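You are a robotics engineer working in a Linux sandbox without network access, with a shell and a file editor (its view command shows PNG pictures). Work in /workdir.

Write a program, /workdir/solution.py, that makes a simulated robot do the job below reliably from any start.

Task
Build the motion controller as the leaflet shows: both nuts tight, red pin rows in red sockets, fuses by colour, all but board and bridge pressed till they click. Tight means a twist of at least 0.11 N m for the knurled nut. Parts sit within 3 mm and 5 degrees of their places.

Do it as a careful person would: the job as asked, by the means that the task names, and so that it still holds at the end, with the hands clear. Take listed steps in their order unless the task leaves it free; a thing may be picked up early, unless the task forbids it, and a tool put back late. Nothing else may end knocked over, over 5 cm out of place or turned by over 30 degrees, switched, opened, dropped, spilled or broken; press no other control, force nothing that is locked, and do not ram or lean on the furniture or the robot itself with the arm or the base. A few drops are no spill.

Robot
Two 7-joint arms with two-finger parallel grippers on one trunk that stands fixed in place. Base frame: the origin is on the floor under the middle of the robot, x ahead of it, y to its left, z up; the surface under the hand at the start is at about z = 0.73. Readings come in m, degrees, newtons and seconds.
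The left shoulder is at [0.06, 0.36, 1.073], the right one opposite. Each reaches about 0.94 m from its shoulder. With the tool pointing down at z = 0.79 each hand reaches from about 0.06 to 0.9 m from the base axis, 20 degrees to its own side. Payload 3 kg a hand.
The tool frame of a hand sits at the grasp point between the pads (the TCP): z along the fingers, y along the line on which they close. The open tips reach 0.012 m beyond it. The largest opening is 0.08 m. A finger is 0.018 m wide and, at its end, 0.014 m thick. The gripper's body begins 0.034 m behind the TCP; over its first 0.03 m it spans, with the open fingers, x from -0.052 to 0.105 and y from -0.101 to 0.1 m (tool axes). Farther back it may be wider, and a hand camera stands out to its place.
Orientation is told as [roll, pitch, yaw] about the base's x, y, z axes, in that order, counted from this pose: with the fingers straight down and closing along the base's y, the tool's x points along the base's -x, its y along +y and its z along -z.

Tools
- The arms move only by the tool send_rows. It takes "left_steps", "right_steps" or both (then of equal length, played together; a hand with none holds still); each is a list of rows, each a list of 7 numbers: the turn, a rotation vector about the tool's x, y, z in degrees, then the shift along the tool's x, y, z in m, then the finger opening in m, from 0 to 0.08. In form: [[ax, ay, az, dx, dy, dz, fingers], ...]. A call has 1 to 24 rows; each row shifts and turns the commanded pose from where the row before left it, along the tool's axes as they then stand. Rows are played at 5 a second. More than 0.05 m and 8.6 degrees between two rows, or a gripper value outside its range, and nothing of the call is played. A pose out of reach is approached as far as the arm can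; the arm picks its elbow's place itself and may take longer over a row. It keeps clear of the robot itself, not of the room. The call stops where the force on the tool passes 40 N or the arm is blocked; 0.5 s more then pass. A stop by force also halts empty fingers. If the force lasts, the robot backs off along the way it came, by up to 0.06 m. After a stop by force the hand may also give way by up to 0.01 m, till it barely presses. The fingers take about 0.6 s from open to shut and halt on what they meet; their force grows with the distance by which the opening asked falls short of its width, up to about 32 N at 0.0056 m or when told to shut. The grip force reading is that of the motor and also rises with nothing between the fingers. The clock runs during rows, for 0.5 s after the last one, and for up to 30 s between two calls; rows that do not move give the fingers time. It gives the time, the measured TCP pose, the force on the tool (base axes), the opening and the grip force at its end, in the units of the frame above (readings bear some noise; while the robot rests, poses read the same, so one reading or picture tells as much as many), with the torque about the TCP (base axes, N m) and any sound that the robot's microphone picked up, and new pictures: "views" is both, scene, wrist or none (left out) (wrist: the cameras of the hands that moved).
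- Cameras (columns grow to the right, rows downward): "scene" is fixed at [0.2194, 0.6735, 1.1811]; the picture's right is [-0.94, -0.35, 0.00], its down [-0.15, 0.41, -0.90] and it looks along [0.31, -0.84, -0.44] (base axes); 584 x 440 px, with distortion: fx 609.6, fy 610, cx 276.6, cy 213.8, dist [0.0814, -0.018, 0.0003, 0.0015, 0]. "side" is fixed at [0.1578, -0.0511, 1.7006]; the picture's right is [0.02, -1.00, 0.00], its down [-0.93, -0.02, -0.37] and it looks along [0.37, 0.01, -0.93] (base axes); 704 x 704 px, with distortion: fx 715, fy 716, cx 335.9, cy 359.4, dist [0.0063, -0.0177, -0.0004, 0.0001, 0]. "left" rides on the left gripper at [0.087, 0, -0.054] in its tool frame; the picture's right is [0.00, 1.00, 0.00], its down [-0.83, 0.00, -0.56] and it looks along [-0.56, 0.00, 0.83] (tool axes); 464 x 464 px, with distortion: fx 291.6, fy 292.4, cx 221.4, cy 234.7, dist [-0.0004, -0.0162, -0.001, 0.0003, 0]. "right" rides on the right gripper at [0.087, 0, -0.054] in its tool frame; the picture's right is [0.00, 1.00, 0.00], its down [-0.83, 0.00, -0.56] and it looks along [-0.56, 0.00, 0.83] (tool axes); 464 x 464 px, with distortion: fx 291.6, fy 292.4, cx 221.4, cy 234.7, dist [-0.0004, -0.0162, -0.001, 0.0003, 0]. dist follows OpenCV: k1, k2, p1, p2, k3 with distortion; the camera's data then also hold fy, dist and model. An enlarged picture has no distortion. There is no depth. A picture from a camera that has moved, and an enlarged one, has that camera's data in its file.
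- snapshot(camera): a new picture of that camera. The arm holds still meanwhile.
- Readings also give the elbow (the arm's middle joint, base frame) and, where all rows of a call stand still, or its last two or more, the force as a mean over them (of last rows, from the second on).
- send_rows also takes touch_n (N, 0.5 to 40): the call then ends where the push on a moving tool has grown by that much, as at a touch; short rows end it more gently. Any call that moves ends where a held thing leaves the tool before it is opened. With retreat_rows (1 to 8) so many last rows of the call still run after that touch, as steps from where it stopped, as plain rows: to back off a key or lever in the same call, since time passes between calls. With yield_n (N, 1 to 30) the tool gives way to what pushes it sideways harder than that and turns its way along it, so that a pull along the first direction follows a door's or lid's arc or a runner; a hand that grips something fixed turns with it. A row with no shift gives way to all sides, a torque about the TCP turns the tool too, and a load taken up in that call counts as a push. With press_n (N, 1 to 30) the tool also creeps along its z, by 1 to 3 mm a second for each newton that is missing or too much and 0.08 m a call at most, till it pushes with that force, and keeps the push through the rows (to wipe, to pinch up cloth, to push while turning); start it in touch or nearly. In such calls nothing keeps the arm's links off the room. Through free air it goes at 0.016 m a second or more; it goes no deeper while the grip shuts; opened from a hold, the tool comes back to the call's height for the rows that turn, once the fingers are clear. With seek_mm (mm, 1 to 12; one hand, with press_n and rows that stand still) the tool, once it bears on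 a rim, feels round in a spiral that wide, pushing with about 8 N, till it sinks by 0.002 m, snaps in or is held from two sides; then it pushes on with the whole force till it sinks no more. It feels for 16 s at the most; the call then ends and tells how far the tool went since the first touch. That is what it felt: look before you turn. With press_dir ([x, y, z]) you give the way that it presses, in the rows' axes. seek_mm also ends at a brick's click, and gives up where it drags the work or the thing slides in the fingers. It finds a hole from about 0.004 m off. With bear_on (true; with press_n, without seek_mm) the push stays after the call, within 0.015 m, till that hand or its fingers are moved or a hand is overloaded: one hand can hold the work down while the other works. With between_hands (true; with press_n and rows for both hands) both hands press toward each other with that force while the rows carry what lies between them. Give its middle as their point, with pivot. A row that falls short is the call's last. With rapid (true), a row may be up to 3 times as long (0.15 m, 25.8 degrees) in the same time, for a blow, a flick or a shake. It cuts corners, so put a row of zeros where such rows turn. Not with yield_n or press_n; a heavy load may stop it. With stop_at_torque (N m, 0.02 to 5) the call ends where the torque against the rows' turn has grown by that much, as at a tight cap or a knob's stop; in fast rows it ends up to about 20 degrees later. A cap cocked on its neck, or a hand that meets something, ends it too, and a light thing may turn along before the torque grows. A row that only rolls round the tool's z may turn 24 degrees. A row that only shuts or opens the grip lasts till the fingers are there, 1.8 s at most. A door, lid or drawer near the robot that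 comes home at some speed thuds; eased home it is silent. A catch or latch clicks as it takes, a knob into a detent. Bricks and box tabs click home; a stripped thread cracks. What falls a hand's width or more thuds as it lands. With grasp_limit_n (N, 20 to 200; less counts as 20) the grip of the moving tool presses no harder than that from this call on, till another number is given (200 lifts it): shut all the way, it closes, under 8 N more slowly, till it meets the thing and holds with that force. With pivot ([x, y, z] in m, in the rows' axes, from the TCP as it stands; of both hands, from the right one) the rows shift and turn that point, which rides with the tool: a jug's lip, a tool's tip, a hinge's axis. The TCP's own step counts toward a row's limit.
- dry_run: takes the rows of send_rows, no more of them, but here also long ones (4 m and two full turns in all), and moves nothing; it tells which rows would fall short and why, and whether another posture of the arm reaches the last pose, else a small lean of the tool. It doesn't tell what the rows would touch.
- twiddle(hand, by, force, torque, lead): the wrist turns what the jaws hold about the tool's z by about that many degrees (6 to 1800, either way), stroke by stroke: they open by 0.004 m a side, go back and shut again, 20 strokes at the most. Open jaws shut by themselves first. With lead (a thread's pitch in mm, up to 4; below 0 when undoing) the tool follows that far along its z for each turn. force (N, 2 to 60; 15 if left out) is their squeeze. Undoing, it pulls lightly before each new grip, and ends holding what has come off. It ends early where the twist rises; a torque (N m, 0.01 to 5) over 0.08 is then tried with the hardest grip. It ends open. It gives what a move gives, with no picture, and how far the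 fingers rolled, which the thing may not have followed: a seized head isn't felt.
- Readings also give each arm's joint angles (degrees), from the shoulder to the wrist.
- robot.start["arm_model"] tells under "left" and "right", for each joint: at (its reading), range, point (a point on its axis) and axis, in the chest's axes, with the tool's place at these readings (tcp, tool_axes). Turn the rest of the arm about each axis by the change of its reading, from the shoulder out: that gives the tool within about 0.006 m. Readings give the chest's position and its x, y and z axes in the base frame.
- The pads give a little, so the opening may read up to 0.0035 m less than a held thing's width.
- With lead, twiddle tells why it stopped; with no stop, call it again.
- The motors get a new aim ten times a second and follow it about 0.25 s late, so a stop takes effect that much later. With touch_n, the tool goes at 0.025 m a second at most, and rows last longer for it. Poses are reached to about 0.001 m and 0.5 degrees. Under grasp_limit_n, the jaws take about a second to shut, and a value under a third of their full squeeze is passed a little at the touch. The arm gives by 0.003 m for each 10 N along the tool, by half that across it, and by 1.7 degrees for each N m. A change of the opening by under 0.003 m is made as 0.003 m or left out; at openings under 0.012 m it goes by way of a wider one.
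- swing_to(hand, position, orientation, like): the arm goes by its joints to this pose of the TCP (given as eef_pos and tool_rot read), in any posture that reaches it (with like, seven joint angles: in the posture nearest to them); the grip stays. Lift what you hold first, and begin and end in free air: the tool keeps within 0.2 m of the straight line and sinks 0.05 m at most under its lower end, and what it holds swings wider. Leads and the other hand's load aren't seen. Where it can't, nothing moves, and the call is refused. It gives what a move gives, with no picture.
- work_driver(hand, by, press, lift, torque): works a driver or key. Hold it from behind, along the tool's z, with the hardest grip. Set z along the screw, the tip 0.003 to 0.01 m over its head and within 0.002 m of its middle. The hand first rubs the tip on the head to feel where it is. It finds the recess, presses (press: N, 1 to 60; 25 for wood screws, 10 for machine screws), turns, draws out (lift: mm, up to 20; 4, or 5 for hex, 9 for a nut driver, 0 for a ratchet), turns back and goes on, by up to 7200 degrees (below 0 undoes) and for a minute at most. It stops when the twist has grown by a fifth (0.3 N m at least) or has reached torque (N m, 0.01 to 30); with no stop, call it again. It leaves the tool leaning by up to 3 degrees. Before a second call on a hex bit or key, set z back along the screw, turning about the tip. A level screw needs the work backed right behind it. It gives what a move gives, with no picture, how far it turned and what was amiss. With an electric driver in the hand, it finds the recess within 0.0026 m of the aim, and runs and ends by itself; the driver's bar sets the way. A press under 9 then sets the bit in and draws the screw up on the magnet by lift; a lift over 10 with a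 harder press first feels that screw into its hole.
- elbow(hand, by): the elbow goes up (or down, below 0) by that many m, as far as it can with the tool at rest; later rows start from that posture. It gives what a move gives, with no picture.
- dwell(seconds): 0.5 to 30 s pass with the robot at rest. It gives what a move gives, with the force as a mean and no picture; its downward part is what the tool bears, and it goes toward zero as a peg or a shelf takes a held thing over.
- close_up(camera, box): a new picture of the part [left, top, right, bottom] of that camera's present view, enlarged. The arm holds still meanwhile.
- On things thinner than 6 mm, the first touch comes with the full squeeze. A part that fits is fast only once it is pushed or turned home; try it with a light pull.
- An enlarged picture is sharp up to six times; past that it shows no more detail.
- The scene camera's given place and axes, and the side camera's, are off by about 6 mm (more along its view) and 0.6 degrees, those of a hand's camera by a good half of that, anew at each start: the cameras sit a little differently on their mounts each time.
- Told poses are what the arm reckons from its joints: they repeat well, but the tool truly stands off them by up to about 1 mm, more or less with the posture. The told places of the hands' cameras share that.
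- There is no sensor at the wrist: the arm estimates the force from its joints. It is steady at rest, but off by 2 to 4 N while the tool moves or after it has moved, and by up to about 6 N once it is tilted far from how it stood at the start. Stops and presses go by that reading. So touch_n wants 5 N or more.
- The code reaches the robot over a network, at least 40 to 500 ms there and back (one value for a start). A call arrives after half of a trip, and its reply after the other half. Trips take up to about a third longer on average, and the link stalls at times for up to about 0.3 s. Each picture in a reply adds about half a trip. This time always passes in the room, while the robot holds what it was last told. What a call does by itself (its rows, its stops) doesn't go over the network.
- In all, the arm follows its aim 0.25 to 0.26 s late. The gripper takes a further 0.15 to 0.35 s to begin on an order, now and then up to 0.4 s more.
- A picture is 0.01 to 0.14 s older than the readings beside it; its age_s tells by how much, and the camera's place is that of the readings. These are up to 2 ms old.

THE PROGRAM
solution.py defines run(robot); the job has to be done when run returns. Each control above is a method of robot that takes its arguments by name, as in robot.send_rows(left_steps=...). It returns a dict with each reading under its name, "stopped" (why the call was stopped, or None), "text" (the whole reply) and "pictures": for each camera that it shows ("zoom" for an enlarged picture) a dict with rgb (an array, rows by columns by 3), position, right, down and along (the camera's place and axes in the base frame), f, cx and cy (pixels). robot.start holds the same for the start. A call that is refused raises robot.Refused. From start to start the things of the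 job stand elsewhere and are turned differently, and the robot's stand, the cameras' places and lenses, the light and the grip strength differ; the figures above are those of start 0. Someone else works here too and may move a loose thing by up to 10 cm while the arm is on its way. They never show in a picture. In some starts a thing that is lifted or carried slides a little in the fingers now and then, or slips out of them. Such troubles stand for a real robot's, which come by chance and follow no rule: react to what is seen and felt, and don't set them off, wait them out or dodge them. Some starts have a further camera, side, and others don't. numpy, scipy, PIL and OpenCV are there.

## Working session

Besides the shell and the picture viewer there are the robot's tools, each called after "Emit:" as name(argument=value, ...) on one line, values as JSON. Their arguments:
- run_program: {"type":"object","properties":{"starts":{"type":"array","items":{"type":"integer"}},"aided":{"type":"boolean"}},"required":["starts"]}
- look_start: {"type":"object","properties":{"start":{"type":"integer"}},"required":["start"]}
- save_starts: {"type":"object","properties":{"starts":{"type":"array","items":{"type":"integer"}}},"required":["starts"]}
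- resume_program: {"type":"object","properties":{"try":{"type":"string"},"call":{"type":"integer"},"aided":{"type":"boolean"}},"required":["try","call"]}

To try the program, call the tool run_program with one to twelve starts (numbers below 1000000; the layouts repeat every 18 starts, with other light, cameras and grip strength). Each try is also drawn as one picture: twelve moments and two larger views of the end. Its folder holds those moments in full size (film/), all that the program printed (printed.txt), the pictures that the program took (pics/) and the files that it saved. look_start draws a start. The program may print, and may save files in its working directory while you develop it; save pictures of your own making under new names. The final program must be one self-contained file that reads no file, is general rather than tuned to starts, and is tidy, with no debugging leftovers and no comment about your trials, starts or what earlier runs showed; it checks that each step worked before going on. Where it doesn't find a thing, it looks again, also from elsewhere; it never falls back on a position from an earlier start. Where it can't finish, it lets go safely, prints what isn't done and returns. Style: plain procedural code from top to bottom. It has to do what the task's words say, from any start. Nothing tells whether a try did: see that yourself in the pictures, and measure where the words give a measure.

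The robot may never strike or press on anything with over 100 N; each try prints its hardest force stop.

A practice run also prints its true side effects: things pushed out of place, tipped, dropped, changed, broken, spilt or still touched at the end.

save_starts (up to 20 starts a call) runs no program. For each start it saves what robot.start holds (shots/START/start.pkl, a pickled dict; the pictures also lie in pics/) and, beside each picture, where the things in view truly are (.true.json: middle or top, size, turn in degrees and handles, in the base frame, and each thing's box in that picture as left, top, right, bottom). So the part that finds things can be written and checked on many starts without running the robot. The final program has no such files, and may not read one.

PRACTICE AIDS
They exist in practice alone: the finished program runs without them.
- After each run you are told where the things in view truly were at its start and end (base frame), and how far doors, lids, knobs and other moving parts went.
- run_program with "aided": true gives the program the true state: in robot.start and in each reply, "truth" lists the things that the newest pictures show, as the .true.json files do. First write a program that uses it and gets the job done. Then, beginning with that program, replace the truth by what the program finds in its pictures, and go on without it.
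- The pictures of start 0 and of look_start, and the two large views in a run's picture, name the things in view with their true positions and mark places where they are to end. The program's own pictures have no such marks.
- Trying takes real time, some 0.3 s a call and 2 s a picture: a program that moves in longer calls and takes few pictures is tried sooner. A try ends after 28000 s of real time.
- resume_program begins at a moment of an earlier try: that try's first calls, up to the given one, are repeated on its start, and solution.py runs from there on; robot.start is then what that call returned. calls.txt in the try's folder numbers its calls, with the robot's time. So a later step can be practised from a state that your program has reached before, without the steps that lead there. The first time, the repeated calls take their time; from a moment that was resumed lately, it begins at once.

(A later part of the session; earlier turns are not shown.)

```bash
cd /workdir && cat src/a_head.py src/b_arm.py src/d_parts.py
```

```text
"""Builds the motion controller from the leaflet with two arms.

The hand cameras are calibrated on the fingers. Every part is found by colour and measured by
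fitting a model of its edges to enlarged pictures. Parts that lie on their side are stood up by
passing them from one hand to the other. Each move is checked against a model of the room, and
each step is checked before the next one begins.

Poses are 4 x 4 matrices in metres; the sizes of parts are written in millimetres.
"""
import itertools

import cv2
import numpy as np
from scipy import ndimage
from scipy.spatial import ConvexHull
from scipy.spatial.transform import Rotation

MM = 0.001
SIGNS = np.array(list(itertools.product((-1, 1), repeat=3)))
HANDS = ("right", "left")
OTHER = {"left": "right", "right": "left"}

# What the program knows at present: the robot, its last readings, the room and the things in it.
state = {}
arms = {"right": {}, "left": {}}
things = []


class Trouble(Exception):
    """A step did not work."""


# ---------------------------------------------------------------------------------------------
# Poses
# ---------------------------------------------------------------------------------------------

def pose(position=(0, 0, 0), rotation=None):
    result = np.eye(4)
    result[:3, 3] = position
    if rotation is not None:
        result[:3, :3] = rotation
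    return result


def shift(x=0.0, y=0.0, z=0.0):
    return pose((x, y, z))


def turn(axis, degrees):
    return pose(rotation=Rotation.from_euler(axis, degrees, degrees=True).as_matrix())


def from_vector(vector):
    """The pose of a shift (m) and a rotation vector (radians)."""
    return pose(vector[:3], Rotation.from_rotvec(vector[3:]).as_matrix())


def to_vector(matrix):
    return np.r_[matrix[:3, 3], Rotation.from_matrix(matrix[:3, :3]).as_rotvec()]


def inverse(matrix):
    return np.linalg.inv(matrix)


def moved(matrix, points):
    return np.asarray(points, float) @ matrix[:3, :3].T + matrix[:3, 3]


def raised(matrix, height):
    return shift(z=height) @ matrix


def apart(first, second):
    """The distance (m) and the angle (degrees) between two poses."""
    step = to_vector(inverse(first) @ second)
    return np.linalg.norm(step[:3]), np.degrees(np.linalg.norm(step[3:]))


def is_near(first, second, distance, angle):
    return np.less(apart(first, second), (distance, angle)).all()


def unit(vector):
    return vector / (np.linalg.norm(vector, axis=-1, keepdims=True) + 1e-12)


FINGERS_DOWN = turn("y", 180)


def hand_pose(position, yaw=0.0, pitch=0.0):
    return pose(position) @ turn("z", yaw) @ turn("y", pitch) @ FINGERS_DOWN


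# ---------------------------------------------------------------------------------------------
# The shape and the reach of the arms
# ---------------------------------------------------------------------------------------------

# The right arm's links (offset, length, twist) and the mapping from their angles to the joints'
# readings. The left arm is its mirror image.
LINKS = ((0, 0, 0), (0, 0, -90), (0, 0.316, 90), (0.0825, 0, 90), (-0.0825, 0.384, -90), (0, 0, 90),
         (0.088, 0, 90))
LINK_FRAMES = [turn("x", twist) @ shift(offset, 0, length) for offset, length, twist in LINKS]
TOOL_ON_WRIST = shift(z=0.207) @ turn("z", 135)
JOINT_SIGN = np.array([1, 1, 1, -1, 1, -1, 1])
JOINT_ZERO = np.array([0, 0, 0, 0, 0, 180, -45])
SHOULDER = np.array([0.06, -0.36, 1.073])
MIRROR = {"right": np.eye(4), "left": np.diag([1.0, -1, 1, 1])}
JOINT_LOW = np.array([-150, -90, -150, -165, -152, 12, -152])
JOINT_HIGH = np.array([150, 90, 150, -34, 152, 200, 152])


def lump(low, high, radius=0.0):
    """A box with rounded edges, given in mm, as one row: middle, axes, half sizes, radius."""
    low, high = np.array(low) * MM, np.array(high) * MM
    return np.r_[(low + high) / 2, np.eye(3).ravel(), np.abs(high - low) / 2, radius * MM][None]


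def placed(matrix, lumps):
    """The lumps at one pose, or at each of a stack of poses."""
    rotation = matrix[..., None, :3, :3]
    middle = (rotation @ lumps[:, :3, None])[..., 0] + matrix[..., None, :3, 3]
    axes = rotation @ lumps[:, 3:12].reshape(-1, 3, 3)
    sizes = np.broadcast_to(lumps[:, 12:], middle.shape[:-1] + (4,))
    return np.concatenate([middle, axes.reshape(middle.shape[:-1] + (9,)), sizes], -1)


def corners_of(lumps):
    return (lumps[:, None, :3] + (SIGNS * (lumps[:, None, 12:15] + lumps[:, None, 15:]))
            @ lumps[:, 3:12].reshape(-1, 3, 3).transpose(0, 2, 1)).reshape(-1, 3)


def clearance(lumps, others, limit=0.05):
    """How far a set of lumps, or each of a stack of sets, at least stays from the others."""
    flat = lumps.reshape(-1, 16)
    result = np.full(len(flat), limit)
    axes = others[:, 3:12].reshape(-1, 3, 3)
    local = np.abs((flat[:, :3] @ axes).transpose(1, 0, 2) - np.einsum("ni,nij->nj", others[:, :3], axes))
    rough = np.linalg.norm(np.maximum(local - others[:, 12:15], 0), axis=2) - others[:, 15]
    rough -= (np.linalg.norm(flat[:, 12:15], axis=1) + flat[:, 15])[:, None]
    rows, columns = np.nonzero(rough < limit)
    for begin in range(0, len(rows), 20000):
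        i, j = rows[begin:begin + 20000], columns[begin:begin + 20000]
        a, b = flat[i], others[j]
        axes_a = a[:, 3:12].reshape(-1, 3, 3)
        relative = axes_a.transpose(0, 2, 1) @ axes[j]
        between = np.einsum("ni,nij->nj", b[:, :3] - a[:, :3], axes_a)
        own, theirs = np.broadcast_to(np.eye(3), relative.shape), relative.transpose(0, 2, 1)
        near_a = np.clip(between, -a[:, 12:15], a[:, 12:15])
        towards = np.clip(np.einsum("ni,nij->nj", near_a - between, relative), -b[:, 12:15], b[:, 12:15])
        near_b = between + np.einsum("nij,nj->ni", relative, towards)
        nearest = near_b - np.clip(near_b, -a[:, 12:15], a[:, 12:15])
        crossed = np.cross(own[:, :, None], theirs[:, None]).reshape(-1, 9, 3)
        ways = np.concatenate([own, theirs, crossed, nearest[:, None]], 1)
        length = np.linalg.norm(ways, axis=2)
        span = (np.abs(ways @ between[:, :, None]) - np.abs(ways) @ a[:, 12:15, None]
                - np.abs(ways @ relative) @ b[:, 12:15, None])[..., 0]
        gap = np.where(length > 1e-5, span / np.maximum(length, 1e-5), -1).max(1) - a[:, 15] - b[:, 15]
        np.minimum.at(result, i, np.maximum(gap, rough[i, j]))
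    return result.reshape(lumps.shape[:-1]).min(-1)


ARM_LUMPS = ((0, lump((0, 0, -300), (0, 0, -60), 75)), (0, lump((0, -75, 0), (0, 75, 0), 60)),
             (2, lump((0, 0, -250), (0, 0, -70), 62)), (3, lump((0, 0, -58), (0, 0, 58), 57)),
             (4, lump((0, 0, -320), (0, 0, -220), 60)), (4, lump((-10, 50, -200), (10, 80, -140), 32)),
             (4, lump((-10, 80, -140), (10, 95, -30), 28)), (4, lump((0, 0, 0), (0, 80, 0), 54)),
             (5, lump((10, -5, 0), (88, 32, 0), 50)), (6, lump((0, 0, 10), (0, 0, 70), 46)),
             (6, placed(turn("z", 45), lump((40, -14, 76), (68, 14, 86), 18))))
PALM = np.vstack([lump((-15, -94, -50), (15, 94, -40), 6), lump((-14, -93, -98), (14, 93, -55), 10),
                  lump((-52, -17, -82), (-28, 17, -44)), lump((40, -7, -85), (85, 7, -62)),
                  placed(shift(0.089, 0, -0.062) @ turn("y", -34), lump((-13, -13, -13), (13, 13, 13)))])
FINGER = np.vstack([lump((-9, 0, -7), (9, 15, 12)), lump((-10, 8, -20), (10, 22, -7)),
                    lump((-11, 10, -35), (11, 26, -20))])


def finger_lumps(opening):
    one = placed(shift(y=opening / 2), FINGER)
    return np.vstack([one, placed(turn("z", 180), one)])


def hand_lumps(opening):
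    return np.vstack([finger_lumps(opening), PALM])


def spins(radians):
    """A stack of turns about z."""
    result = np.zeros(np.shape(radians) + (4, 4)) + np.eye(4)
    result[..., 0, 0] = result[..., 1, 1] = np.cos(radians)
    result[..., 1, 0] = np.sin(radians)
    result[..., 0, 1] = -result[..., 1, 0]
    return result


def link_poses(hand, angles):
    """The pose of each link, for link angles in degrees (one posture or a stack)."""
    frame, frames = MIRROR[hand] @ pose(SHOULDER), []
    for index, link in enumerate(LINK_FRAMES):
        frame = frame @ link @ spins(np.radians(angles[..., index]))
        frames.append(frame)
    return frames


def tool_pose(hand, angles):
    return link_poses(hand, angles)[6] @ TOOL_ON_WRIST @ MIRROR[hand]


def arm_lumps(hand, angles, on_tool):
    frames = link_poses(hand, angles)
    return np.concatenate([placed(frames[link], lumps) for link, lumps in ARM_LUMPS]
                          + [placed(frames[6] @ TOOL_ON_WRIST @ MIRROR[hand], on_tool)], -2)


def solve_links(wrist, q7):
    """For each angle of the last joint, the four postures of the right arm that give the wrist's pose."""
    sixth = wrist @ spins(-q7) @ inverse(LINK_FRAMES[6])
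    back = np.einsum("nji,nj->ni", sixth[:, :3, :3], SHOULDER - sixth[:, :3, 3])
    upper, fore = np.hypot(0.316, 0.0825), np.hypot(0.384, 0.0825)
    found = []
    with np.errstate(invalid="ignore"):
        q4 = np.arccos((upper ** 2 + fore ** 2 - (back ** 2).sum(1)) / (2 * upper * fore))
        q4 += np.arctan2(0.316, 0.0825) + np.arctan2(0.384, 0.0825) - 2 * np.pi
        across = 0.0825 - 0.0825 * np.cos(q4) - 0.316 * np.sin(q4)
        lean = np.arcsin((0.0825 * np.sin(q4) - 0.316 * np.cos(q4) - 0.384) / np.hypot(back[:, 0], back[:, 1]))
        for angle in (lean, np.pi - lean):
            q6 = angle - np.arctan2(back[:, 1], back[:, 0])
            q5 = np.arctan2(0, across) - np.arctan2(-back[:, 2], np.cos(q6) * back[:, 0] - np.sin(q6) * back[:, 1])
            third = sixth
            for q, link in ((q6, 5), (q5, 4), (q4, 3)):
                third = third @ spins(-q) @ inverse(LINK_FRAMES[link])
            q2 = np.arccos(np.clip(third[:, 2, 2], -1, 1))
            q1, q3 = np.arctan2(third[:, 1, 2], third[:, 0, 2]), np.arctan2(third[:, 2, 1], -third[:, 2, 0])
            found += [(q1, q2, q3, q4, q5, q6, q7), (q1 + np.pi, -q2, q3 + np.pi, q4, q5, q6, q7)]
        return (np.degrees(found).transpose(0, 2, 1) - JOINT_LOW) % 360 + JOINT_LOW


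def all_postures(hand, tool):
    """Postures that reach the tool's pose, a few degrees apart."""
    wrist = MIRROR[hand] @ tool @ MIRROR[hand] @ inverse(TOOL_ON_WRIST)
    q7 = np.radians(np.linspace(JOINT_LOW[6], JOINT_HIGH[6], 150))
    found = solve_links(wrist, q7)
    for _ in range(2):
        allowed = (found <= JOINT_HIGH).all(2)
        if not allowed.any():
            break
        jump = np.nan_to_num(np.abs((np.diff(found, axis=1) + 180) % 360 - 180).max(2), nan=12)
        length = np.r_[0, np.cumsum((jump * (allowed[:, 1:] | allowed[:, :-1])).max(0) + 0.01)]
        q7 = np.interp(np.arange(0, length[-1], 4.0), length, q7)
        found = solve_links(wrist, q7)
    return found[(found <= JOINT_HIGH).all(2)]


def strain(angles):
    """How awkward postures are: twisted links, a stretched arm and joints near their ends."""
    room = np.minimum(angles - JOINT_LOW, JOINT_HIGH - angles)
    return (((angles / (110, 150, 55, np.inf, 90, np.inf, 170)) ** 2).sum(-1)
            + (np.maximum(1 - room / 20, 0) ** 2).sum(-1))


# ---------------------------------------------------------------------------------------------
# The parts. Seen from the front of the finished controller, x is to the right, y to the back and
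# z up; a part's origin lies in the face on which it is seated.
# ---------------------------------------------------------------------------------------------

STUDS = ((-81, -4), (81, -4))
POST_PINS = ((-99, 30), (99, 30))
DRIVER_SOCKETS = [(x, 31) for x in range(-60, 61, 24)]
FUSE_SOCKETS = {"red": (-50, -4), "blue": (-26, -4), "yellow": (30, -4)}
BLOCK_SOCKETS = ((-56, -39), (-29, -39), (-2, -39))
RADIO_SOCKET = (44, -37)
RACK_HOLDERS = (-49, 0, 49)


def module(colour, row, pins):
    """A small circuit board on a red and a black row of pins."""
    length = pins * 2.54 + 0.05
    pieces = [cuboid(colour, 0, 0, 2.5, 4.1, 2 * row + 3, length, 0.24)]
    for x, shade in ((-row, "red"), (row, "black")):
        pieces += [cuboid(shade, x, 0, 0, 2.5, 2.8, length, 0.22), cuboid(shade, x, 0, 4.1, 5.1, 2.8, length, 0.22)]
        pieces += [turned("brass", x, 2.54 * (pin - pins / 2 + 0.5), ((-6, 0.42), (0, 0.42)), 4)
                   for pin in range(pins)]
    return pieces


def socket_pair(x, y, row, length):
    return [cuboid("red", x - row, y, 1.6, 10.1, 5.5, length), cuboid("black", x + row, y, 1.6, 10.1, 5.5, length)]


def fan_quarter(x, y):
    """A quarter of the fan, whose top falls towards the label in its middle."""
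    colour, points = plate("black", 0, 20, 40, 40, 3.2)
    inner = [(20, 0, 0), (20, 0, 20), (0, 20, 0), (0, 20, 20), (0, 0, 0), (0, 0, 15)]
    return colour, np.vstack([points[(points[:, :2] > 0).all(1)], inner]) * (x, y, 1)


def finger_pair(opening):
    def tip(inner, outer):
        return np.array([(side * x, y, z) for side in (-1, 1) for y in (inner, outer)
                         for x, z in ((8.25, -6.2), (8.25, 9.5), (6.3, 11.5))])

    shank = np.array([(side * x, y, z) for side in (-1, 1)
                      for x, y, z in ((9, 8.2, -6.2), (9, 15.7, -6.2), (10.4, 17.5, -22.5),
                                      (10.4, 25.3, -22.5))])
    return make_model([(colour, (points + (0, opening / MM / 2, 0)) * (1, side, 1)) for side in (-1, 1)
                       for colour, points in (("black", tip(0, 9.9)), ("any", tip(9.9, 14.9)), ("any", shank))])


FINGER_BACK = make_model([("grey", np.array([(side * x, y, z) for side in (-1, 1) for y in (-0.05, 0.05)
                                             for x, z in ((9, -6.5), (9, 7.6), (8.2, 9.9), (5.5, 11.7))]))])
VENTS = [turned("black", x, y, ((-0.1, 2), (0.02, 2)), 8) for x in range(-60, 61, 8) for y in range(-32, 33, 8)]
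SHAPES = {
    "power supply": [cuboid("grey", 0, 0, -32, 0, 214.2, 113.7, 0.8), cuboid("black", 65, -60, -24, -12, 64, 7)]
    + [turned("brass", x, y, ((0, 5.5), (8, 5.5)), 6) for x in (-81, 81) for y in (-44, -4, 43)]
    + [turned("any", x, y, ((8, 2), (18.3, 2), (20, 1)), 12) for x, y in STUDS]
    + [turned("any", 81, 43, ((8, 1.9), (13.5, 1.9), (16.5, 0.6)), 12)]
    + [turned("any", x, y, ((0, 3), (10.3, 3), (12.3, 1.7)), 12) for x, y in POST_PINS] + VENTS,
    "board": [plate("navy", 0, 1.6, 180, 104, 4), cuboid("any", 2.5, -3, 1.6, 23.5, 18.9, 15.9),
              cuboid("black", 56, -3, 1.6, 2.9, 14, 14)]
    + [spot("any", x, y, 1.6, 2.55) for x, y in STUDS + ((81, 43),)]
    + sum((socket_pair(x, y, 6.35, 22.8) for x, y in DRIVER_SOCKETS), socket_pair(*RADIO_SOCKET, 10.2, 17.6))
    + [cuboid(colour, x, y, 1.6, 10.6, 20.6, 7) for colour, (x, y) in FUSE_SOCKETS.items()]
    + [cuboid("green", x, y, 1.6, 11.1, 18.3, 11.3) for x, y in BLOCK_SOCKETS],
    "bridge": [plate("orange", 0, 7, 214, 48.2, 5), spot("any", 0, 0, 7, 18)]
    + [piece for side in (-1, 1) for piece in (
        cuboid("orange", side * 22.75, 0, 7, 13, 1.6, 47.1), cuboid("orange", 0, side * 22.75, 7, 13, 43.9, 1.6),
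        spot("any", side * 48, 0, 7, 13), spot("any", side * 99, 0, 7, 3.6))],
    "rack": [plate("black", 0, 2.5, 132, 28, 4)] + [cuboid("black", x, 0, 2.5, 12, 21.4, 7) for x in RACK_HOLDERS],
    "fan": [fan_quarter(x, y) for x, y, _ in SIGNS[::2]] + [spot("grey", 0, 0, 18.7, 8.2)],
    "driver": module("purple", 6.35, 8) + [cuboid("purple", 0, 0, 4.1, 6.5, 9.6, 14.85, 0.24)]
    + [cuboid("purple", x, 0, 6.5, 17.5, 1.3, 14.85, 0.24) for x in (-4.15, -1.38, 1.38, 4.15)],
    "radio": module("black", 10.2, 6) + [cuboid("grey", 0, 0, 4.1, 10.6, 15.9, 12.9, 0.2)],
    "block": [cuboid("green", 0, 0, 0, 15, 17, 13, 0.64), cuboid("green", 0, 0, -7.9, 0, 13.6, 6.8, 0.5)]
    + [spot("any", x, 0, 15.1, 2.83) for x in (-4.2, 4.2)] + [cuboid("black", x, -6.6, 3.1, 9.3, 5.1, 0.2) for x in (-4.2, 4.2)],
    "nut": [turned("brass", 0, 0, ((4, 8.9), (14, 8.9))), turned("brass", 0, 0, ((0, 6.4), (4, 6.4))),
            spot("any", 0, 0, 14, 3.25), spot("any", 0, 0, 0.08, 3.25)],
    "post": [turned("grey", 0, 0, ((0, 7.2), (49, 7.2))), turned("grey", 0, 0, ((49, 3), (57.5, 3), (59.3, 1.9)))],
    **{colour + " fuse": [cuboid(colour, 0, 0, 0, 11, 18.4, 4.65, 0.3), cuboid(colour, 0, 0, 11, 13, 19.15, 5.5, 0.3)]
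       + [cuboid("grey", x, 0, -6.5, 0, 5.1, 0.7) for x in (-4.7, 4.7)] for colour in FUSE_SOCKETS},
}
MODELS = {kind: make_model(pieces, 0.2 if kind == "nut" else 0.07) for kind, pieces in SHAPES.items()}
LARGE = ("power supply", "board", "bridge", "rack", "controller")


def bulk(kind):
    """The room that a part takes up: its pieces if it is large, else one box."""
    low, high = MODELS[kind]["low"] / MM, MODELS[kind]["high"] / MM
    if kind in ("nut", "post"):
        radius = high[0, 0]
        return np.vstack([placed(turn("z", angle), lump((-radius, -radius / 2.4, 0), (radius, radius / 2.4, high[0, 2])))
                          for angle in (0, 45, 90, 135)] + [lump(low[-1], high[-1])])
    if kind in LARGE:
        return np.vstack([lump(one, two) for one, two in zip(low, high) if two[2] - one[2] > 0.5])
    return lump(low.min(0), high.max(0))


BULK = {kind: bulk(kind) for kind in MODELS}
# How many there are of each kind and the colour by which it is found, in the order of the search.
KINDS = {"board": (1, "navy"), "power supply": (1, "grey"), "bridge": (1, "orange"),
         "driver": (6, "purple"), "block": (3, "green"), "red fuse": (1, "red"), "blue fuse": (1, "blue"),
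         "yellow fuse": (1, "yellow"), "rack": (1, "black"), "fan": (1, "black"), "nut": (2, "brass"),
         "post": (2, "grey"), "radio": (1, "grey")}
FUSES = [colour + " fuse" for colour in FUSE_SOCKETS]
# The turn about its z after which a part is the same again, and how it lies when loose.
SYMMETRY = {"nut": 15, "post": 15, "fan": 90, "bridge": 180, "rack": 180, **dict.fromkeys(FUSES, 180)}
LYING = {"driver": turn("y", 103) @ turn("z", 180), "block": turn("x", 90), **dict.fromkeys(FUSES, turn("x", 88))}
# The steps of the leaflet, in their order: the part and its seat on the power supply.
STEPS = [(kind, pose(np.array(seat) * MM)) for kind, seat in (
    ("board", (0, 0, 8)), *(("nut", (x, y, 9.6)) for x, y in STUDS),
    *(("driver", (x, y, 18.1)) for x, y in DRIVER_SOCKETS),
    *((colour + " fuse", (x, y, 18.6)) for colour, (x, y) in FUSE_SOCKETS.items()),
    *(("block", (x, y, 19.1)) for x, y in BLOCK_SOCKETS), ("radio", (*RADIO_SOCKET, 18.1)),
    *(("post", (x, y, 0)) for x, y in POST_PINS), ("bridge", (0, 30, 49)), ("fan", (0, 30, 56)))]


def twins(kind):
    """The turns about its z that leave a part as it was."""
    return [turn("z", angle) for angle in range(0, 360, SYMMETRY.get(kind, 360))]


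def ways_to_lie(kind):
    """The turns in which a part can come to rest on the table, the most upright first."""
    faces = ConvexHull(np.vstack([points * MM for _, points in SHAPES[kind] if np.ptp(points, axis=0).min() > 0.3])).equations
    middle = middle_of(MODELS[kind])
    found = []
    for face in faces[np.argsort(faces[:, 2])]:
        lying = pose(rotation=Rotation.align_vectors([(0, 0, -1)], [face[:3]])[0].as_matrix())
        foot = middle - face[:3] * (face[:3] @ middle + face[3]) + 0.6 * MM * SIGNS[::2] * (1, 1, 0) @ lying[:3, :3]
        if ((foot @ faces[:, :3].T + faces[:, 3] < 1e-7).all()
                and all((one @ twin)[2, :3] @ lying[2, :3] < 0.98 for one in found for twin in twins(kind))):
            found.append(lying)
    return found[:1] if kind in LARGE else found


WAYS_TO_LIE = {kind: ways_to_lie(kind) for kind in MODELS}
RACK_SEATS = [shift(x * MM, 0, 12 * MM) for x in RACK_HOLDERS]
```

```bash
cd /workdir && cat src/h_plan.py
```

```text
# ---------------------------------------------------------------------------------------------
# Grips, and plans that take a part from where it lies to its seat
# ---------------------------------------------------------------------------------------------

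# Grips from above in which a part can be seated: closing axis, width, middle, height of the fingertips.
TOP_GRIPS = {"board": [("y", 15.9, 2.5, -3, 12.5), ("x", 18.9, 2.5, -3, 12.5)], "nut": [("y", 17.8, 0, 0, 6.5)],
             "driver": [("y", 14.85, 0, 0, 8)], "block": [("y", 13, 0, 0, 7)], "post": [("y", 14.4, 0, 0, 30)],
             "radio": [("x", 23.4, 0, 0, 1.5), ("y", 12.9, 0, 0, 5.6)], "bridge": [("y", 48.2, 0, 0, 1.2), ("x", 47.1, 0, 0, 7.8)],
             "fan": [("y", 40, 0, 0, 8)], **dict.fromkeys(FUSES, [("y", 5.5, 0, 0, 7.5)])}
# Boxes by whose opposite faces a part can be held in other ways: corners and closing axes.
HOLDS = {"driver": [((-7.85, -10.2, 0), (7.85, 10.2, 5.1), "xy"), ((-4.8, -7.4, 6.5), (4.8, 7.4, 17.5), "xy"),
                    ((-6.4, -1, -6), (6.4, 1, 17.5), "z")],
         "block": [((-8.5, -6.5, 0), (8.5, 6.5, 15), "xy"), ((-6.8, -3.3, -8), (6.8, 3.3, 15), "z")],
         "radio": [((-11.7, -7.65, 0), (11.7, 7.65, 5.1), "xy")],
         "post": [((-2, -7.2, 0), (2, 7.2, 49), "y")], "fan": [((-20, -20, 0), (20, 20, 20), "xyz")],
         "nut": [((-2, -8.9, 4), (2, 8.9, 14), "y"), ((-2, -6.4, 0), (2, 6.4, 4), "y"),
                 ((-4.5, -4.5, 0), (4.5, 4.5, 14), "z")], "board": [], "bridge": [],
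         **dict.fromkeys(FUSES, [((-9.2, -2.3, 0), (9.2, 2.3, 11), "xy"), ((-7, -0.8, -6.5), (7, 0.8, 13), "z")])}
ACROSS = {"x": turn("z", 90) @ FINGERS_DOWN, "y": FINGERS_DOWN, "z": turn("x", 90) @ FINGERS_DOWN}
HALF_TURN = turn("z", 180)
PICK_PLAY, SEAT_PLAY, NARROWEST = 8 * MM, 4 * MM, 12.5 * MM
MARGIN = 1.5 * MM
BACK, NEAR, LIFT, RAKE = 0.05, 0.02, 0.04, 0.06
# A nut is turned in strokes of so many steps, of so many degrees, to either side.
ROLLS, ROLL = 2, 24
MEETING_POINTS = np.array([(-0.02, 0.0, 0.9), (0.02, 0.1, 0.9), (0.02, -0.08, 0.94)])


def opened(grip, play):
    return max(grip["width"] + play, NARROWEST)


def top_grips(kind):
    """The grips in which a part can be seated. A grip's pose is that of the tool in the part's frame."""
    grips = []
    for rank, (axis, width, x, y, tip) in enumerate(TOP_GRIPS[kind]):
        for lean in (0,) if kind == "nut" else (0, 15, -15, 30, -30):
            height = tip + 6 * np.cos(np.radians(lean)) + 7.5 * abs(np.sin(np.radians(lean)))
            place = pose(np.array([x, y, height]) * MM) @ ACROSS[axis] @ turn("y", lean) @ shift(z=-6 * MM)
            grips += [dict(pose=place @ side, width=width * MM, cost=0.3 * rank + abs(lean) / 10)
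                      for side in (np.eye(4), HALF_TURN)[:1 if kind in SYMMETRY else 2]]
    return grips


def alike(kind, grip):
    """The grips that can't be told from this one once the part is in the hand."""
    return [dict(grip, pose=twin @ grip["pose"]) for twin in twins(kind)]


def upright_grips(kind, place, _):
    return [dict(grip, alike=True) for grip in top_grips(kind)] if place[2, 2] > 0.9 else []


def closing_fingers(width, narrowest):
    """The room that the fingers need to come round something of this width and to close on it."""
    return np.vstack([finger_lumps(max(width + PICK_PLAY, NARROWEST)), finger_lumps(narrowest)[::3]])


def side_grips(kind, place, around, top=np.inf):
    """Any grips for a part at this pose, with the fingertips on it no higher than top."""
    grips = []
    model = MODELS[kind]
    own = BULK[kind] if kind in ("nut", "post") else np.vstack(
        [lump(low / MM, high / MM) for low, high in zip(model["low"], model["high"])])
    near = around[clearance(around[:, None], placed(place, BULK[kind]), 0.06) < 0.06]
    offsets = np.array([(x, 0, z) for x in np.arange(-22, 22.1, 1) for z in np.arange(-22, 22.1, 1)]) * MM
    for (low, high, axes), twin in itertools.product(HOLDS[kind], twins(kind)[:1 + (len(twins(kind)) - 1) // 2]):
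        low, high = np.array(low) * MM, np.array(high) * MM
        for axis, lean in itertools.product(axes, range(0, 360, 15)):
            frame = twin @ pose((low + high) / 2) @ ACROSS[axis] @ turn("y", lean)
            across, along = (place @ frame)[2, 1:3]
            if along > -0.55 or abs(across) > 0.45:
                continue
            sizes = np.where(np.arange(3) == "xyz".index(axis), 0, high - low)
            width = (high - low).sum() - sizes.sum()
            grid = np.stack(np.meshgrid(*[np.linspace(-0.45, 0.45, 8 if size else 1) * size for size in sizes]), -1)
            face = moved(inverse(frame) @ twin, grid.reshape(-1, 3) + (low + high) / 2) - offsets[:, None]
            touched = within(face[..., 0], -8 * MM, 8 * MM, MM) * within(face[..., 2], -6 * MM, 11 * MM, MM)
            area = touched.mean(1) * sizes[sizes > 0].prod() / MM ** 2
            cost = 25 / (area + 0.1) + np.linalg.norm(offsets - (0, 0, -4 * MM), axis=1) / 0.04 + 2 * (1 + along)
            cost += 2 * (axis == "z")
            poses = np.tile(frame, (len(offsets), 1, 1))
            poses[:, :3, 3] = moved(frame, offsets)
            tips = corners_of(finger_lumps(width)[::3])
            fitting = (area > 10) & ((poses[:, :3, 3] + (tips @ frame[:3, :3].T).max(0))[:, 2] < top)
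            fitting &= (place @ poses)[:, 2, 3] + (tips @ (place @ frame)[2, :3]).min() > state["table"] + 0.5 * MM
            order = np.nonzero(fitting)[0][np.argsort(cost[fitting])][:400]
            for poses_now, fingers, others in ((place @ poses, closing_fingers(width, width), near),
                                               (poses, finger_lumps(width + 1.2 * MM), own)):
                if len(order):
                    order = order[clearance(placed(poses_now[order], fingers), others, MM) > 0][:40]
            grips += [dict(pose=poses[best] @ side, width=width, cost=cost[best], rough=axis == "z")
                      for best in order[:1] for side in (np.eye(4), HALF_TURN)]
    return grips


def rough_grips(kind, place, around):
    """Grips that merely straddle a part, however it lies. They do for taking it to a better place."""
    model, grips = MODELS[kind], []
    points = np.stack(np.meshgrid(*np.linspace(model["low"].min(0), model["high"].max(0), 14).T), -1).reshape(-1, 3)
    points = points[np.any([(points @ planes[:, :3].T + planes[:, 3] < 0).all(1) for planes in model["planes"]], 0)]
    near = around[clearance(around[:, None], placed(place, BULK[kind]), 0.15) < 0.15]
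    palm = padded(PALM, 3 * MM)
    turns = np.array(list(itertools.product(range(0, 360, 10), range(-54, 55, 9), (0, 10, -10, 20, -20))))
    frames = np.tile(pose(centre_of(kind, place)), (len(turns), 1, 1))
    frames[:, :3, :3] = Rotation.from_euler("ZYX", turns, degrees=True).as_matrix() @ FINGERS_DOWN[:3, :3]
    costs = 3 + np.abs(turns) @ (0, 1 / 40, 1 / 10)
    order = np.argsort(costs)
    order = order[clearance(placed(frames[order] @ shift(z=-0.01), palm), near, MM) > -6 * MM]
    for frame, cost in zip(frames[order], costs[order]):
        corners = moved(inverse(frame) @ place, model["corners"])
        low, high = corners.min(0), corners.max(0)
        width = high[1] - low[1]
        offsets = np.array([(x * MM, low[1] + width / 2, low[2] + z * MM) for x in range(-12, 13, 2) for z in range(-9, 16)])
        local = moved(inverse(frame) @ place, points) - offsets[:, None]
        bite = (np.abs(local[..., [0, 2]] - (0, 2.2 * MM)) < (7.5 * MM, 8.3 * MM)).all(2).mean(1)
        best = np.argsort(np.abs(offsets[:, 0]) / 0.05 - bite)
        best = best[(bite[best] > 0.2) & (width + PICK_PLAY < WIDEST)]
        poses = np.tile(frame, (len(best), 1, 1))
        poses[:, :3, 3] = moved(frame, offsets[best])
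        fitting = clearance(placed(poses, np.vstack([closing_fingers(width, width / 2), palm])), near, MM) > 0
        grips += [dict(pose=inverse(place) @ tool, width=width, cost=cost + 0.7 / share, rough=True)
                  for tool, share in zip(poses[fitting][:1], bite[best][fitting])]
        if len(grips) == 80:
            break
    return grips


def surroundings(*skipped):
    """The obstacles, with a margin round all but the table and what lies flat on it."""
    around = obstacles(*skipped)
    around[corners_of(around)[:, 2].reshape(-1, 8).max(1) > state["table"] + 4 * MM, 15] += state["margin"]
    around[:len(state["room"]), 15] += 2 * (state["margin"] - MARGIN)
    around[0] = lump((0, -2000, 0), (2000, 2000, state["table"] / MM))
    return around


def line_of_sight(eye, point):
    way = point - eye
    axes = Rotation.align_vectors([way], [(0, 0, 1)])[0].as_matrix()
    return placed(pose(eye, axes), lump((0, 0, 20), (0, 0, np.linalg.norm(way) / MM - 8), 1))


def access(hand, tool, opening, around, ends):
    """How the arm can have its tool at this pose and go from there to each end: (cost, posture at the first end)."""
    paths = [[tool @ from_vector(share * to_vector(inverse(tool) @ end)) for share in (0.1, 0.25, 0.5, 0.75, 1)]
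             for end in ends]
    lumps = placed(np.array(sum(paths, [tool])), tool_lumps(opening))
    if clearance(lumps, around, MM).min() <= 0:
        return None
    tightness = 1 - clearance(lumps, around[1:], 5 * MM).min() / (5 * MM)
    for angles, cost in list(zip(*good_postures(hand, tool, around)))[:3]:
        postures = [follow(hand, follow(hand, angles, path[2]), path[4]) for path in paths]
        if all(one is not None for one in postures) and arm_room(hand, np.array(postures), around).min() > 0:
            return max(cost, *strain(np.array(postures))) + tightness, postures[0]
    return None


def way_to_pick(hand, kind, place, grip, around):
    """The cheapest way to take the part in a grip like this one; grips that have failed there cost more."""
    ways, room = [], np.vstack([around, PARKED_ARM[OTHER[hand]]])
    for one in alike(kind, grip) if grip.get("alike") else [grip]:
        tool = place @ one["pose"]
        rise = max(headroom(tool, tool_lumps(one["width"], kind, inverse(one["pose"])), around), LIFT)
        back, near, up = tool @ shift(z=rise / tool[2, 2]), tool @ shift(z=-NEAR), raised(tool, rise)
        routes = ((back, up), (back, raised(back, 0.01)), (raised(near, up[2, 3] - near[2, 3]), up))
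        for start, out in routes[:1 if kind in LARGE or tool[2, 2] < -0.99 else 3]:
            found = access(hand, tool, opened(one, PICK_PLAY), room, [start, out] + [near] * (start is not back))
            if found:
                sight = line_of_sight(moved(tool @ shift(z=-BACK), MOUNT[:3, 3]), centre_of(kind, place))
                doubts = int(clearance(sight, around[1:], MM) <= 0)
                doubts += sum(side == hand and is_near(tool, tried, 0.01, 20) for side, tried in state["tried"])
                ways.append(dict(hand=hand, grip=one, start=start, out=out, angles=found[1],
                                 cost=found[0] + one["cost"] + 3 * doubts))
                break
    return min(ways, key=lambda way: way["cost"], default=None)


def can_turn(hand, seat, tool, opening, around):
    """Whether the fingers stand in front of the nut and behind it, where there is room, and can roll both ways."""
    tool = raised(tool, 0.01)
    return (abs(tool[:3, 1] @ seat[:3, 1]) > 0.99
            and access(hand, tool, opening, around, [tool @ turn("z", ROLLS * ROLL * way) for way in (-1, 1)]))


def way_to_seat(hand, kind, seat, grip, around):
    """The cheapest way to seat a part that is held in this grip, with the turn that it is to have there."""
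    ways, room = [], np.vstack([around, PARKED_ARM[OTHER[hand]]])
    for twin in twins(kind):
        tool = seat @ twin @ grip["pose"]
        start = raised(tool, max(headroom(tool, tool_lumps(grip["width"], kind, inverse(grip["pose"])), around), LIFT))
        found = access(hand, tool, opened(grip, SEAT_PLAY), room, [start])
        if found and (kind != "nut" or can_turn(hand, seat, tool, opened(grip, SEAT_PLAY), room)):
            ways.append(dict(hand=hand, grip=grip, start=start, angles=found[1], cost=found[0], twin=twin))
    return min(ways, key=lambda way: way["cost"], default=None)


def ways_to_seat(thing, seat):
    around = surroundings(thing)
    ways = [way_to_seat(hand, thing["kind"], seat, grip, around) for hand in HANDS for grip in top_grips(thing["kind"])]
    return sorted(filter(None, ways), key=lambda way: way["cost"] + way["grip"]["cost"])


def direct_plan(kind, place, endings, around):
    """One hand picks the part and seats it."""
    plans = []
    for ending in endings if place[2, 2] > 0.7 else ():
        if plans and ending["cost"] + ending["grip"]["cost"] > min(plan["cost"] for plan in plans):
            break
        pick = way_to_pick(ending["hand"], kind, place, dict(ending["grip"], alike=True), around)
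        if pick:
            plans.append(dict(pick=pick, ending=ending, cost=pick["cost"] + ending["cost"]))
    return min(plans, key=lambda plan: plan["cost"], default=None)


def hands_clear(given, taken):
    """The least gap between two hands that hold a part in these grips, or come to them and leave them."""
    gaps = []
    for one, two in ((given, taken), (taken, given)):
        way = np.array([one["pose"] @ shift(z=-back) for back in (0, 0.01, 0.025, BACK)])
        moving, still = placed(way, hand_lumps(opened(one, PICK_PLAY))), placed(two["pose"], hand_lumps(two["width"]))
        gaps += [clearance(moving[:, :6], still[:6], 0.02).min() + 2 * MM, clearance(moving[:, 6:], still, 0.02).min()]
    return min(gaps)


def middle_x():
    """How far ahead the hands like to work: within easy reach, but well over the table."""
    return max(0.44, state["front"] + 0.1)


def find_meeting(giver, given, taken, around):
    """A pose of the part in the air at which both hands can hold it, with their postures."""
    taker = OTHER[giver]
    ways = given["pose"][:3, 2], taken["pose"][:3, 2]
    up = unit(-ways[0] - ways[1]) if ways[0] @ ways[1] > -0.9999 else given["pose"][:3, 0]
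    towards = unit(ways[1] - ways[0]) * (1 if giver == "left" else -1)
    upright = pose(rotation=np.array([np.cross(towards, up), towards, up]))
    meetings = []
    for yaw, roll, pitch in sorted(itertools.product((0, 30, -30, 60, -60), (0, 20, -20), (0, -25, 25)),
                                   key=lambda turns: np.abs(turns).sum()):
        for point in MEETING_POINTS + (middle_x(), 0, 0):
            place = pose(point) @ turn("z", yaw) @ turn("x", roll) @ turn("y", pitch) @ upright
            tools = place @ given["pose"], place @ taken["pose"]
            first = access(giver, tools[0], WIDEST / 2, around, [tools[0], tools[0] @ shift(z=-BACK)])
            if not first:
                continue
            both = np.vstack([around, arm_lumps(giver, first[1], np.zeros((0, 16)))])
            second = access(taker, tools[1], WIDEST / 2, both, [tools[1] @ shift(z=-BACK)])
            if second:
                over = clearance(placed(pose((*point[:2], 0)), lump((0, 0, 740), (0, 0, 850))), around[1:], 0.06)
                meetings.append(dict(place=place, angles={giver: first[1], taker: second[1]},
                                     cost=first[0] + second[0] + 1 - max(over, 0) / 0.06))
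        if len(meetings) >= 12:
            break
    return min(meetings, key=lambda meeting: meeting["cost"], default=None)


def passing_plan(kind, place, endings, around):
    """One hand picks the part and passes it to the other, which seats it."""
    grips = side_grips(kind, place, around, (TOP_GRIPS[kind][0][4] - 1.4) * MM)
    picks = [way_to_pick(hand, kind, place, grip, around) for grip in grips
             for hand in {OTHER[ending["hand"]] for ending in endings}]
    pairs = [(pick["cost"] + ending["cost"] + ending["grip"]["cost"], pick, ending, taken)
             for pick in filter(None, picks) for ending in endings if ending["hand"] != pick["hand"]
             for taken in alike(kind, ending["grip"])]
    plans = []
    for cost, pick, ending, taken in sorted(pairs, key=lambda pair: pair[0]):
        if plans and (len(plans) > 3 or cost + 2 > min(plan["cost"] for plan in plans)):
            break
        gap = hands_clear(pick["grip"], taken)
        meeting = gap > 3 * MM and find_meeting(pick["hand"], pick["grip"], taken, around)
        if meeting:
            plans.append(dict(pick=pick, ending=ending, taken=taken, meeting=meeting, cost=cost + meeting["cost"]))
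    return min(plans, key=lambda plan: plan["cost"], default=None)


def best_plan(kind, place, endings, around):
    return (direct_plan(kind, place, endings, around)
            or (passing_plan(kind, place, endings, around) if place[2, 2] < 0.9 else None))


def ways_to_lift(kind, place, around):
    """The ways in which either hand can take the part at all, the best first."""
    picks = []
    for family in (upright_grips, side_grips, rough_grips)[:1 if kind in LARGE else 3]:
        if all(pick["cost"] > 6 for pick in picks):
            picks += filter(None, [way_to_pick(hand, kind, place, grip, around)
                                   for grip in family(kind, place, around) for hand in HANDS])
    return sorted(picks, key=lambda pick: pick["cost"])


def free_spots(thing):
    """Points on the table, among the other things, where there is room for this one; the best first."""
    points = np.array([(x, y, state["table"] + 0.02) for x in np.arange(state["front"] + 0.03, 0.72, 0.02)
                       for y in np.arange(-0.3, 0.24, 0.02)])
    probes = np.tile(lump((0, 0, -15), (0, 0, 40)), (len(points), 1, 1))
    probes[:, 0, :3] += points
    room = clearance(probes, obstacles(thing)[1:], 0.2) - min(size_of(thing["kind"]) / 2, 0.045)
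    cost = np.linalg.norm(points[:, :2] - (middle_x(), 0), axis=1)
    cost += 4 * np.maximum(0.035 + size_of(thing["kind"]) - room, 0)
    spots = []
    for point in points[room > 0.012][np.argsort(cost[room > 0.012])]:
        if all(np.linalg.norm(point - spot) > 0.035 for spot in spots):
            spots.append(point)
    return spots


def release_pose(kind, lying, grip):
    """How a held part is let go to rest like this, with the tool not too flat; and how far it then sinks."""
    tilt = Rotation.align_vectors([(0, 0, -1)], [(lying @ grip["pose"])[:3, 2]])[0].as_rotvec()
    excess = max(np.linalg.norm(tilt) - np.radians(50), 0)
    release = resting(kind, (0, 0), from_vector(np.r_[0, 0, 0, unit(tilt) * excess]) @ lying)
    tips = corners_of(placed(release @ grip["pose"], finger_lumps(opened(grip, PICK_PLAY))))[:, 2].min()
    release = raised(release, max(state["table"] + 0.3 * MM - tips, 0))
    return release, centre_of(kind, release)[2] - centre_of(kind, resting(kind, (0, 0), lying))[2] + excess * 0.01


def ways_to_lay(thing, picks, lying, most=0.016):
    """Plans in which the part is taken in one of these ways and laid like this at a free spot, the best first."""
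    kind, around = thing["kind"], surroundings(thing)
    drops = [(pick, *release_pose(kind, lying, pick["grip"])) for pick in picks]
    drops = sorted(((pick["cost"] + fall / (2 * MM), pick, release) for pick, release, fall in drops if fall < most),
                   key=lambda drop: drop[0])
    plans = []
    for point in free_spots(thing)[:15] if drops else ():
        for yaw in range(0, 360, 45):
            there = shift(*point[:2]) @ turn("z", yaw)
            spot = there @ resting(kind, (0, 0), lying)
            if clearance(placed(spot, BULK[kind]), around[1:]) < 8 * MM:
                continue
            ways = [(cost, pick, way_to_pick(pick["hand"], kind, there @ release, dict(pick["grip"], alike=False), around),
                     there @ release) for cost, pick, release in drops[:4]]
            ways = [dict(pick=pick, drop=drop, release=release, spot=spot, cost=cost + drop["cost"])
                    for cost, pick, drop, release in ways if drop]
            plans += sorted(ways, key=lambda way: way["cost"])[:1]
        if len(plans) >= 12:
            break
    return sorted(plans, key=lambda plan: plan["cost"])


def ways_to_rest(kind, place):
    """The turns in which the part can rest, those nearest to this pose first."""
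    ways = []
    for lying in sorted((way @ twin for way in WAYS_TO_LIE[kind] for twin in twins(kind)),
                        key=lambda way: -way[2, :3] @ place[2, :3]):
        if all(lying[2, :3] @ way[2, :3] < 0.8 for way in ways):
            ways.append(lying)
    return ways


def moving_plan(thing, picks, endings, later):
    """One hand puts the part down at a spot from which there is a plan for it among the later obstacles."""
    for lying in ways_to_rest(thing["kind"], thing["pose"]):
        good = []
        for plan in ways_to_lay(thing, picks, lying):
            onward = best_plan(thing["kind"], plan["spot"], endings, later)
            if onward:
                good.append(dict(plan, cost=plan["cost"] + onward["cost"]))
            if len(good) >= 3:
                break
        if good:
            return min(good, key=lambda plan: plan["cost"])
    return None


def seat_of(step):
    return all_of("power supply")[0]["pose"] @ STEPS[step][1]


def last_step(kind):
    return max(step for step, (one, _) in enumerate(STEPS) if one == kind)


def loose_parts():
    return [thing for thing in things if thing["kind"] in TOP_GRIPS and not thing["seated"]]


def foreseen(thing, *skipped):
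    """The obstacles as they will be when the last part of this kind has its turn."""
    step = last_step(thing["kind"])
    gone = [other for other in things if other["kind"] in TOP_GRIPS and last_step(other["kind"]) < step]
    seated = [padded(placed(seat_of(earlier), BULK[STEPS[earlier][0]]), 1.5 * MM) for earlier in range(step)]
    return np.vstack([surroundings(thing, *gone, *skipped), *seated])


def neighbours(thing):
    """The loose parts that may keep the hands from this one, the likeliest first."""
    lumps = placed(thing["pose"], BULK[thing["kind"]])
    gaps = [(clearance(lumps, placed(other["pose"], BULK[other["kind"]]), 0.12), other)
            for other in loose_parts() if other is not thing]
    return [other for gap, other in sorted(gaps, key=lambda pair: pair[0] - 0.07 * (pair[1]["kind"] == "post"))
            if gap < 0.12][:4]


def way_to_push(thing, heading, around):
    """How the shut fingers can come down behind a part and draw it over the table, in this direction."""
    own, way = placed(thing["pose"], BULK[thing["kind"]]), heading[:3, 0]
    centre = centre_of(thing["kind"], thing["pose"])
    choices = itertools.product((0.8 * MM, 3.2 * MM), (0, 180, 90, 270), (0, 15, 30, 45), HANDS)
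    for height, spin, lean, hand in sorted(choices, key=lambda one: one[0] / MM + one[1] % 180 / 45 + one[2] / 15):
        tool = pose(centre) @ heading @ turn("y", lean) @ hand_pose((0, 0, 0), spin)
        tool = raised(tool, state["table"] + height - corners_of(placed(tool, finger_lumps(0)))[:, 2].min())
        behind = np.array([pose(-way * gap * MM) @ tool for gap in range(60)])
        tool = behind[np.argmax(clearance(placed(behind, finger_lumps(0)), own) > 2.5 * MM)]
        rise = max(headroom(tool, tool_lumps(0), np.vstack([around, own])), LIFT)
        start, end = tool @ shift(z=rise / tool[2, 2]), pose(way * RAKE) @ tool
        found = access(hand, tool, 0, np.vstack([around, PARKED_ARM[OTHER[hand]]]), [start, end, raised(end, rise)])
        if found and clearance(placed(np.array([tool, start]), tool_lumps(0)), own).min() > 0:
            return dict(hand=hand, start=start, angles=found[1], tool=tool, way=way)
    return None


def raking_plan(thing):
    """A way to draw a part that the fingers can't grip where it lies to a place where they can."""
    kind, around = thing["kind"], surroundings(thing)
    headings = [turn("z", angle) for angle in range(0, 360, 15)]
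    paths = [[pose(heading[:3, 0] * RAKE * share) @ raised(thing["pose"], 3 * MM) for share in (0.25, 0.5, 0.75, 1)]
             for heading in headings]
    room = clearance(placed(np.array(paths), BULK[kind]), around[1:], 0.1)
    for index in np.argsort(-room.sum(1)) if kind not in LARGE else ():
        plan = room[index].min() > 2 * MM and way_to_push(thing, headings[index], around)
        if plan and ways_to_lift(kind, raised(paths[index][-1], -3 * MM), around):
            return plan
    return None
```

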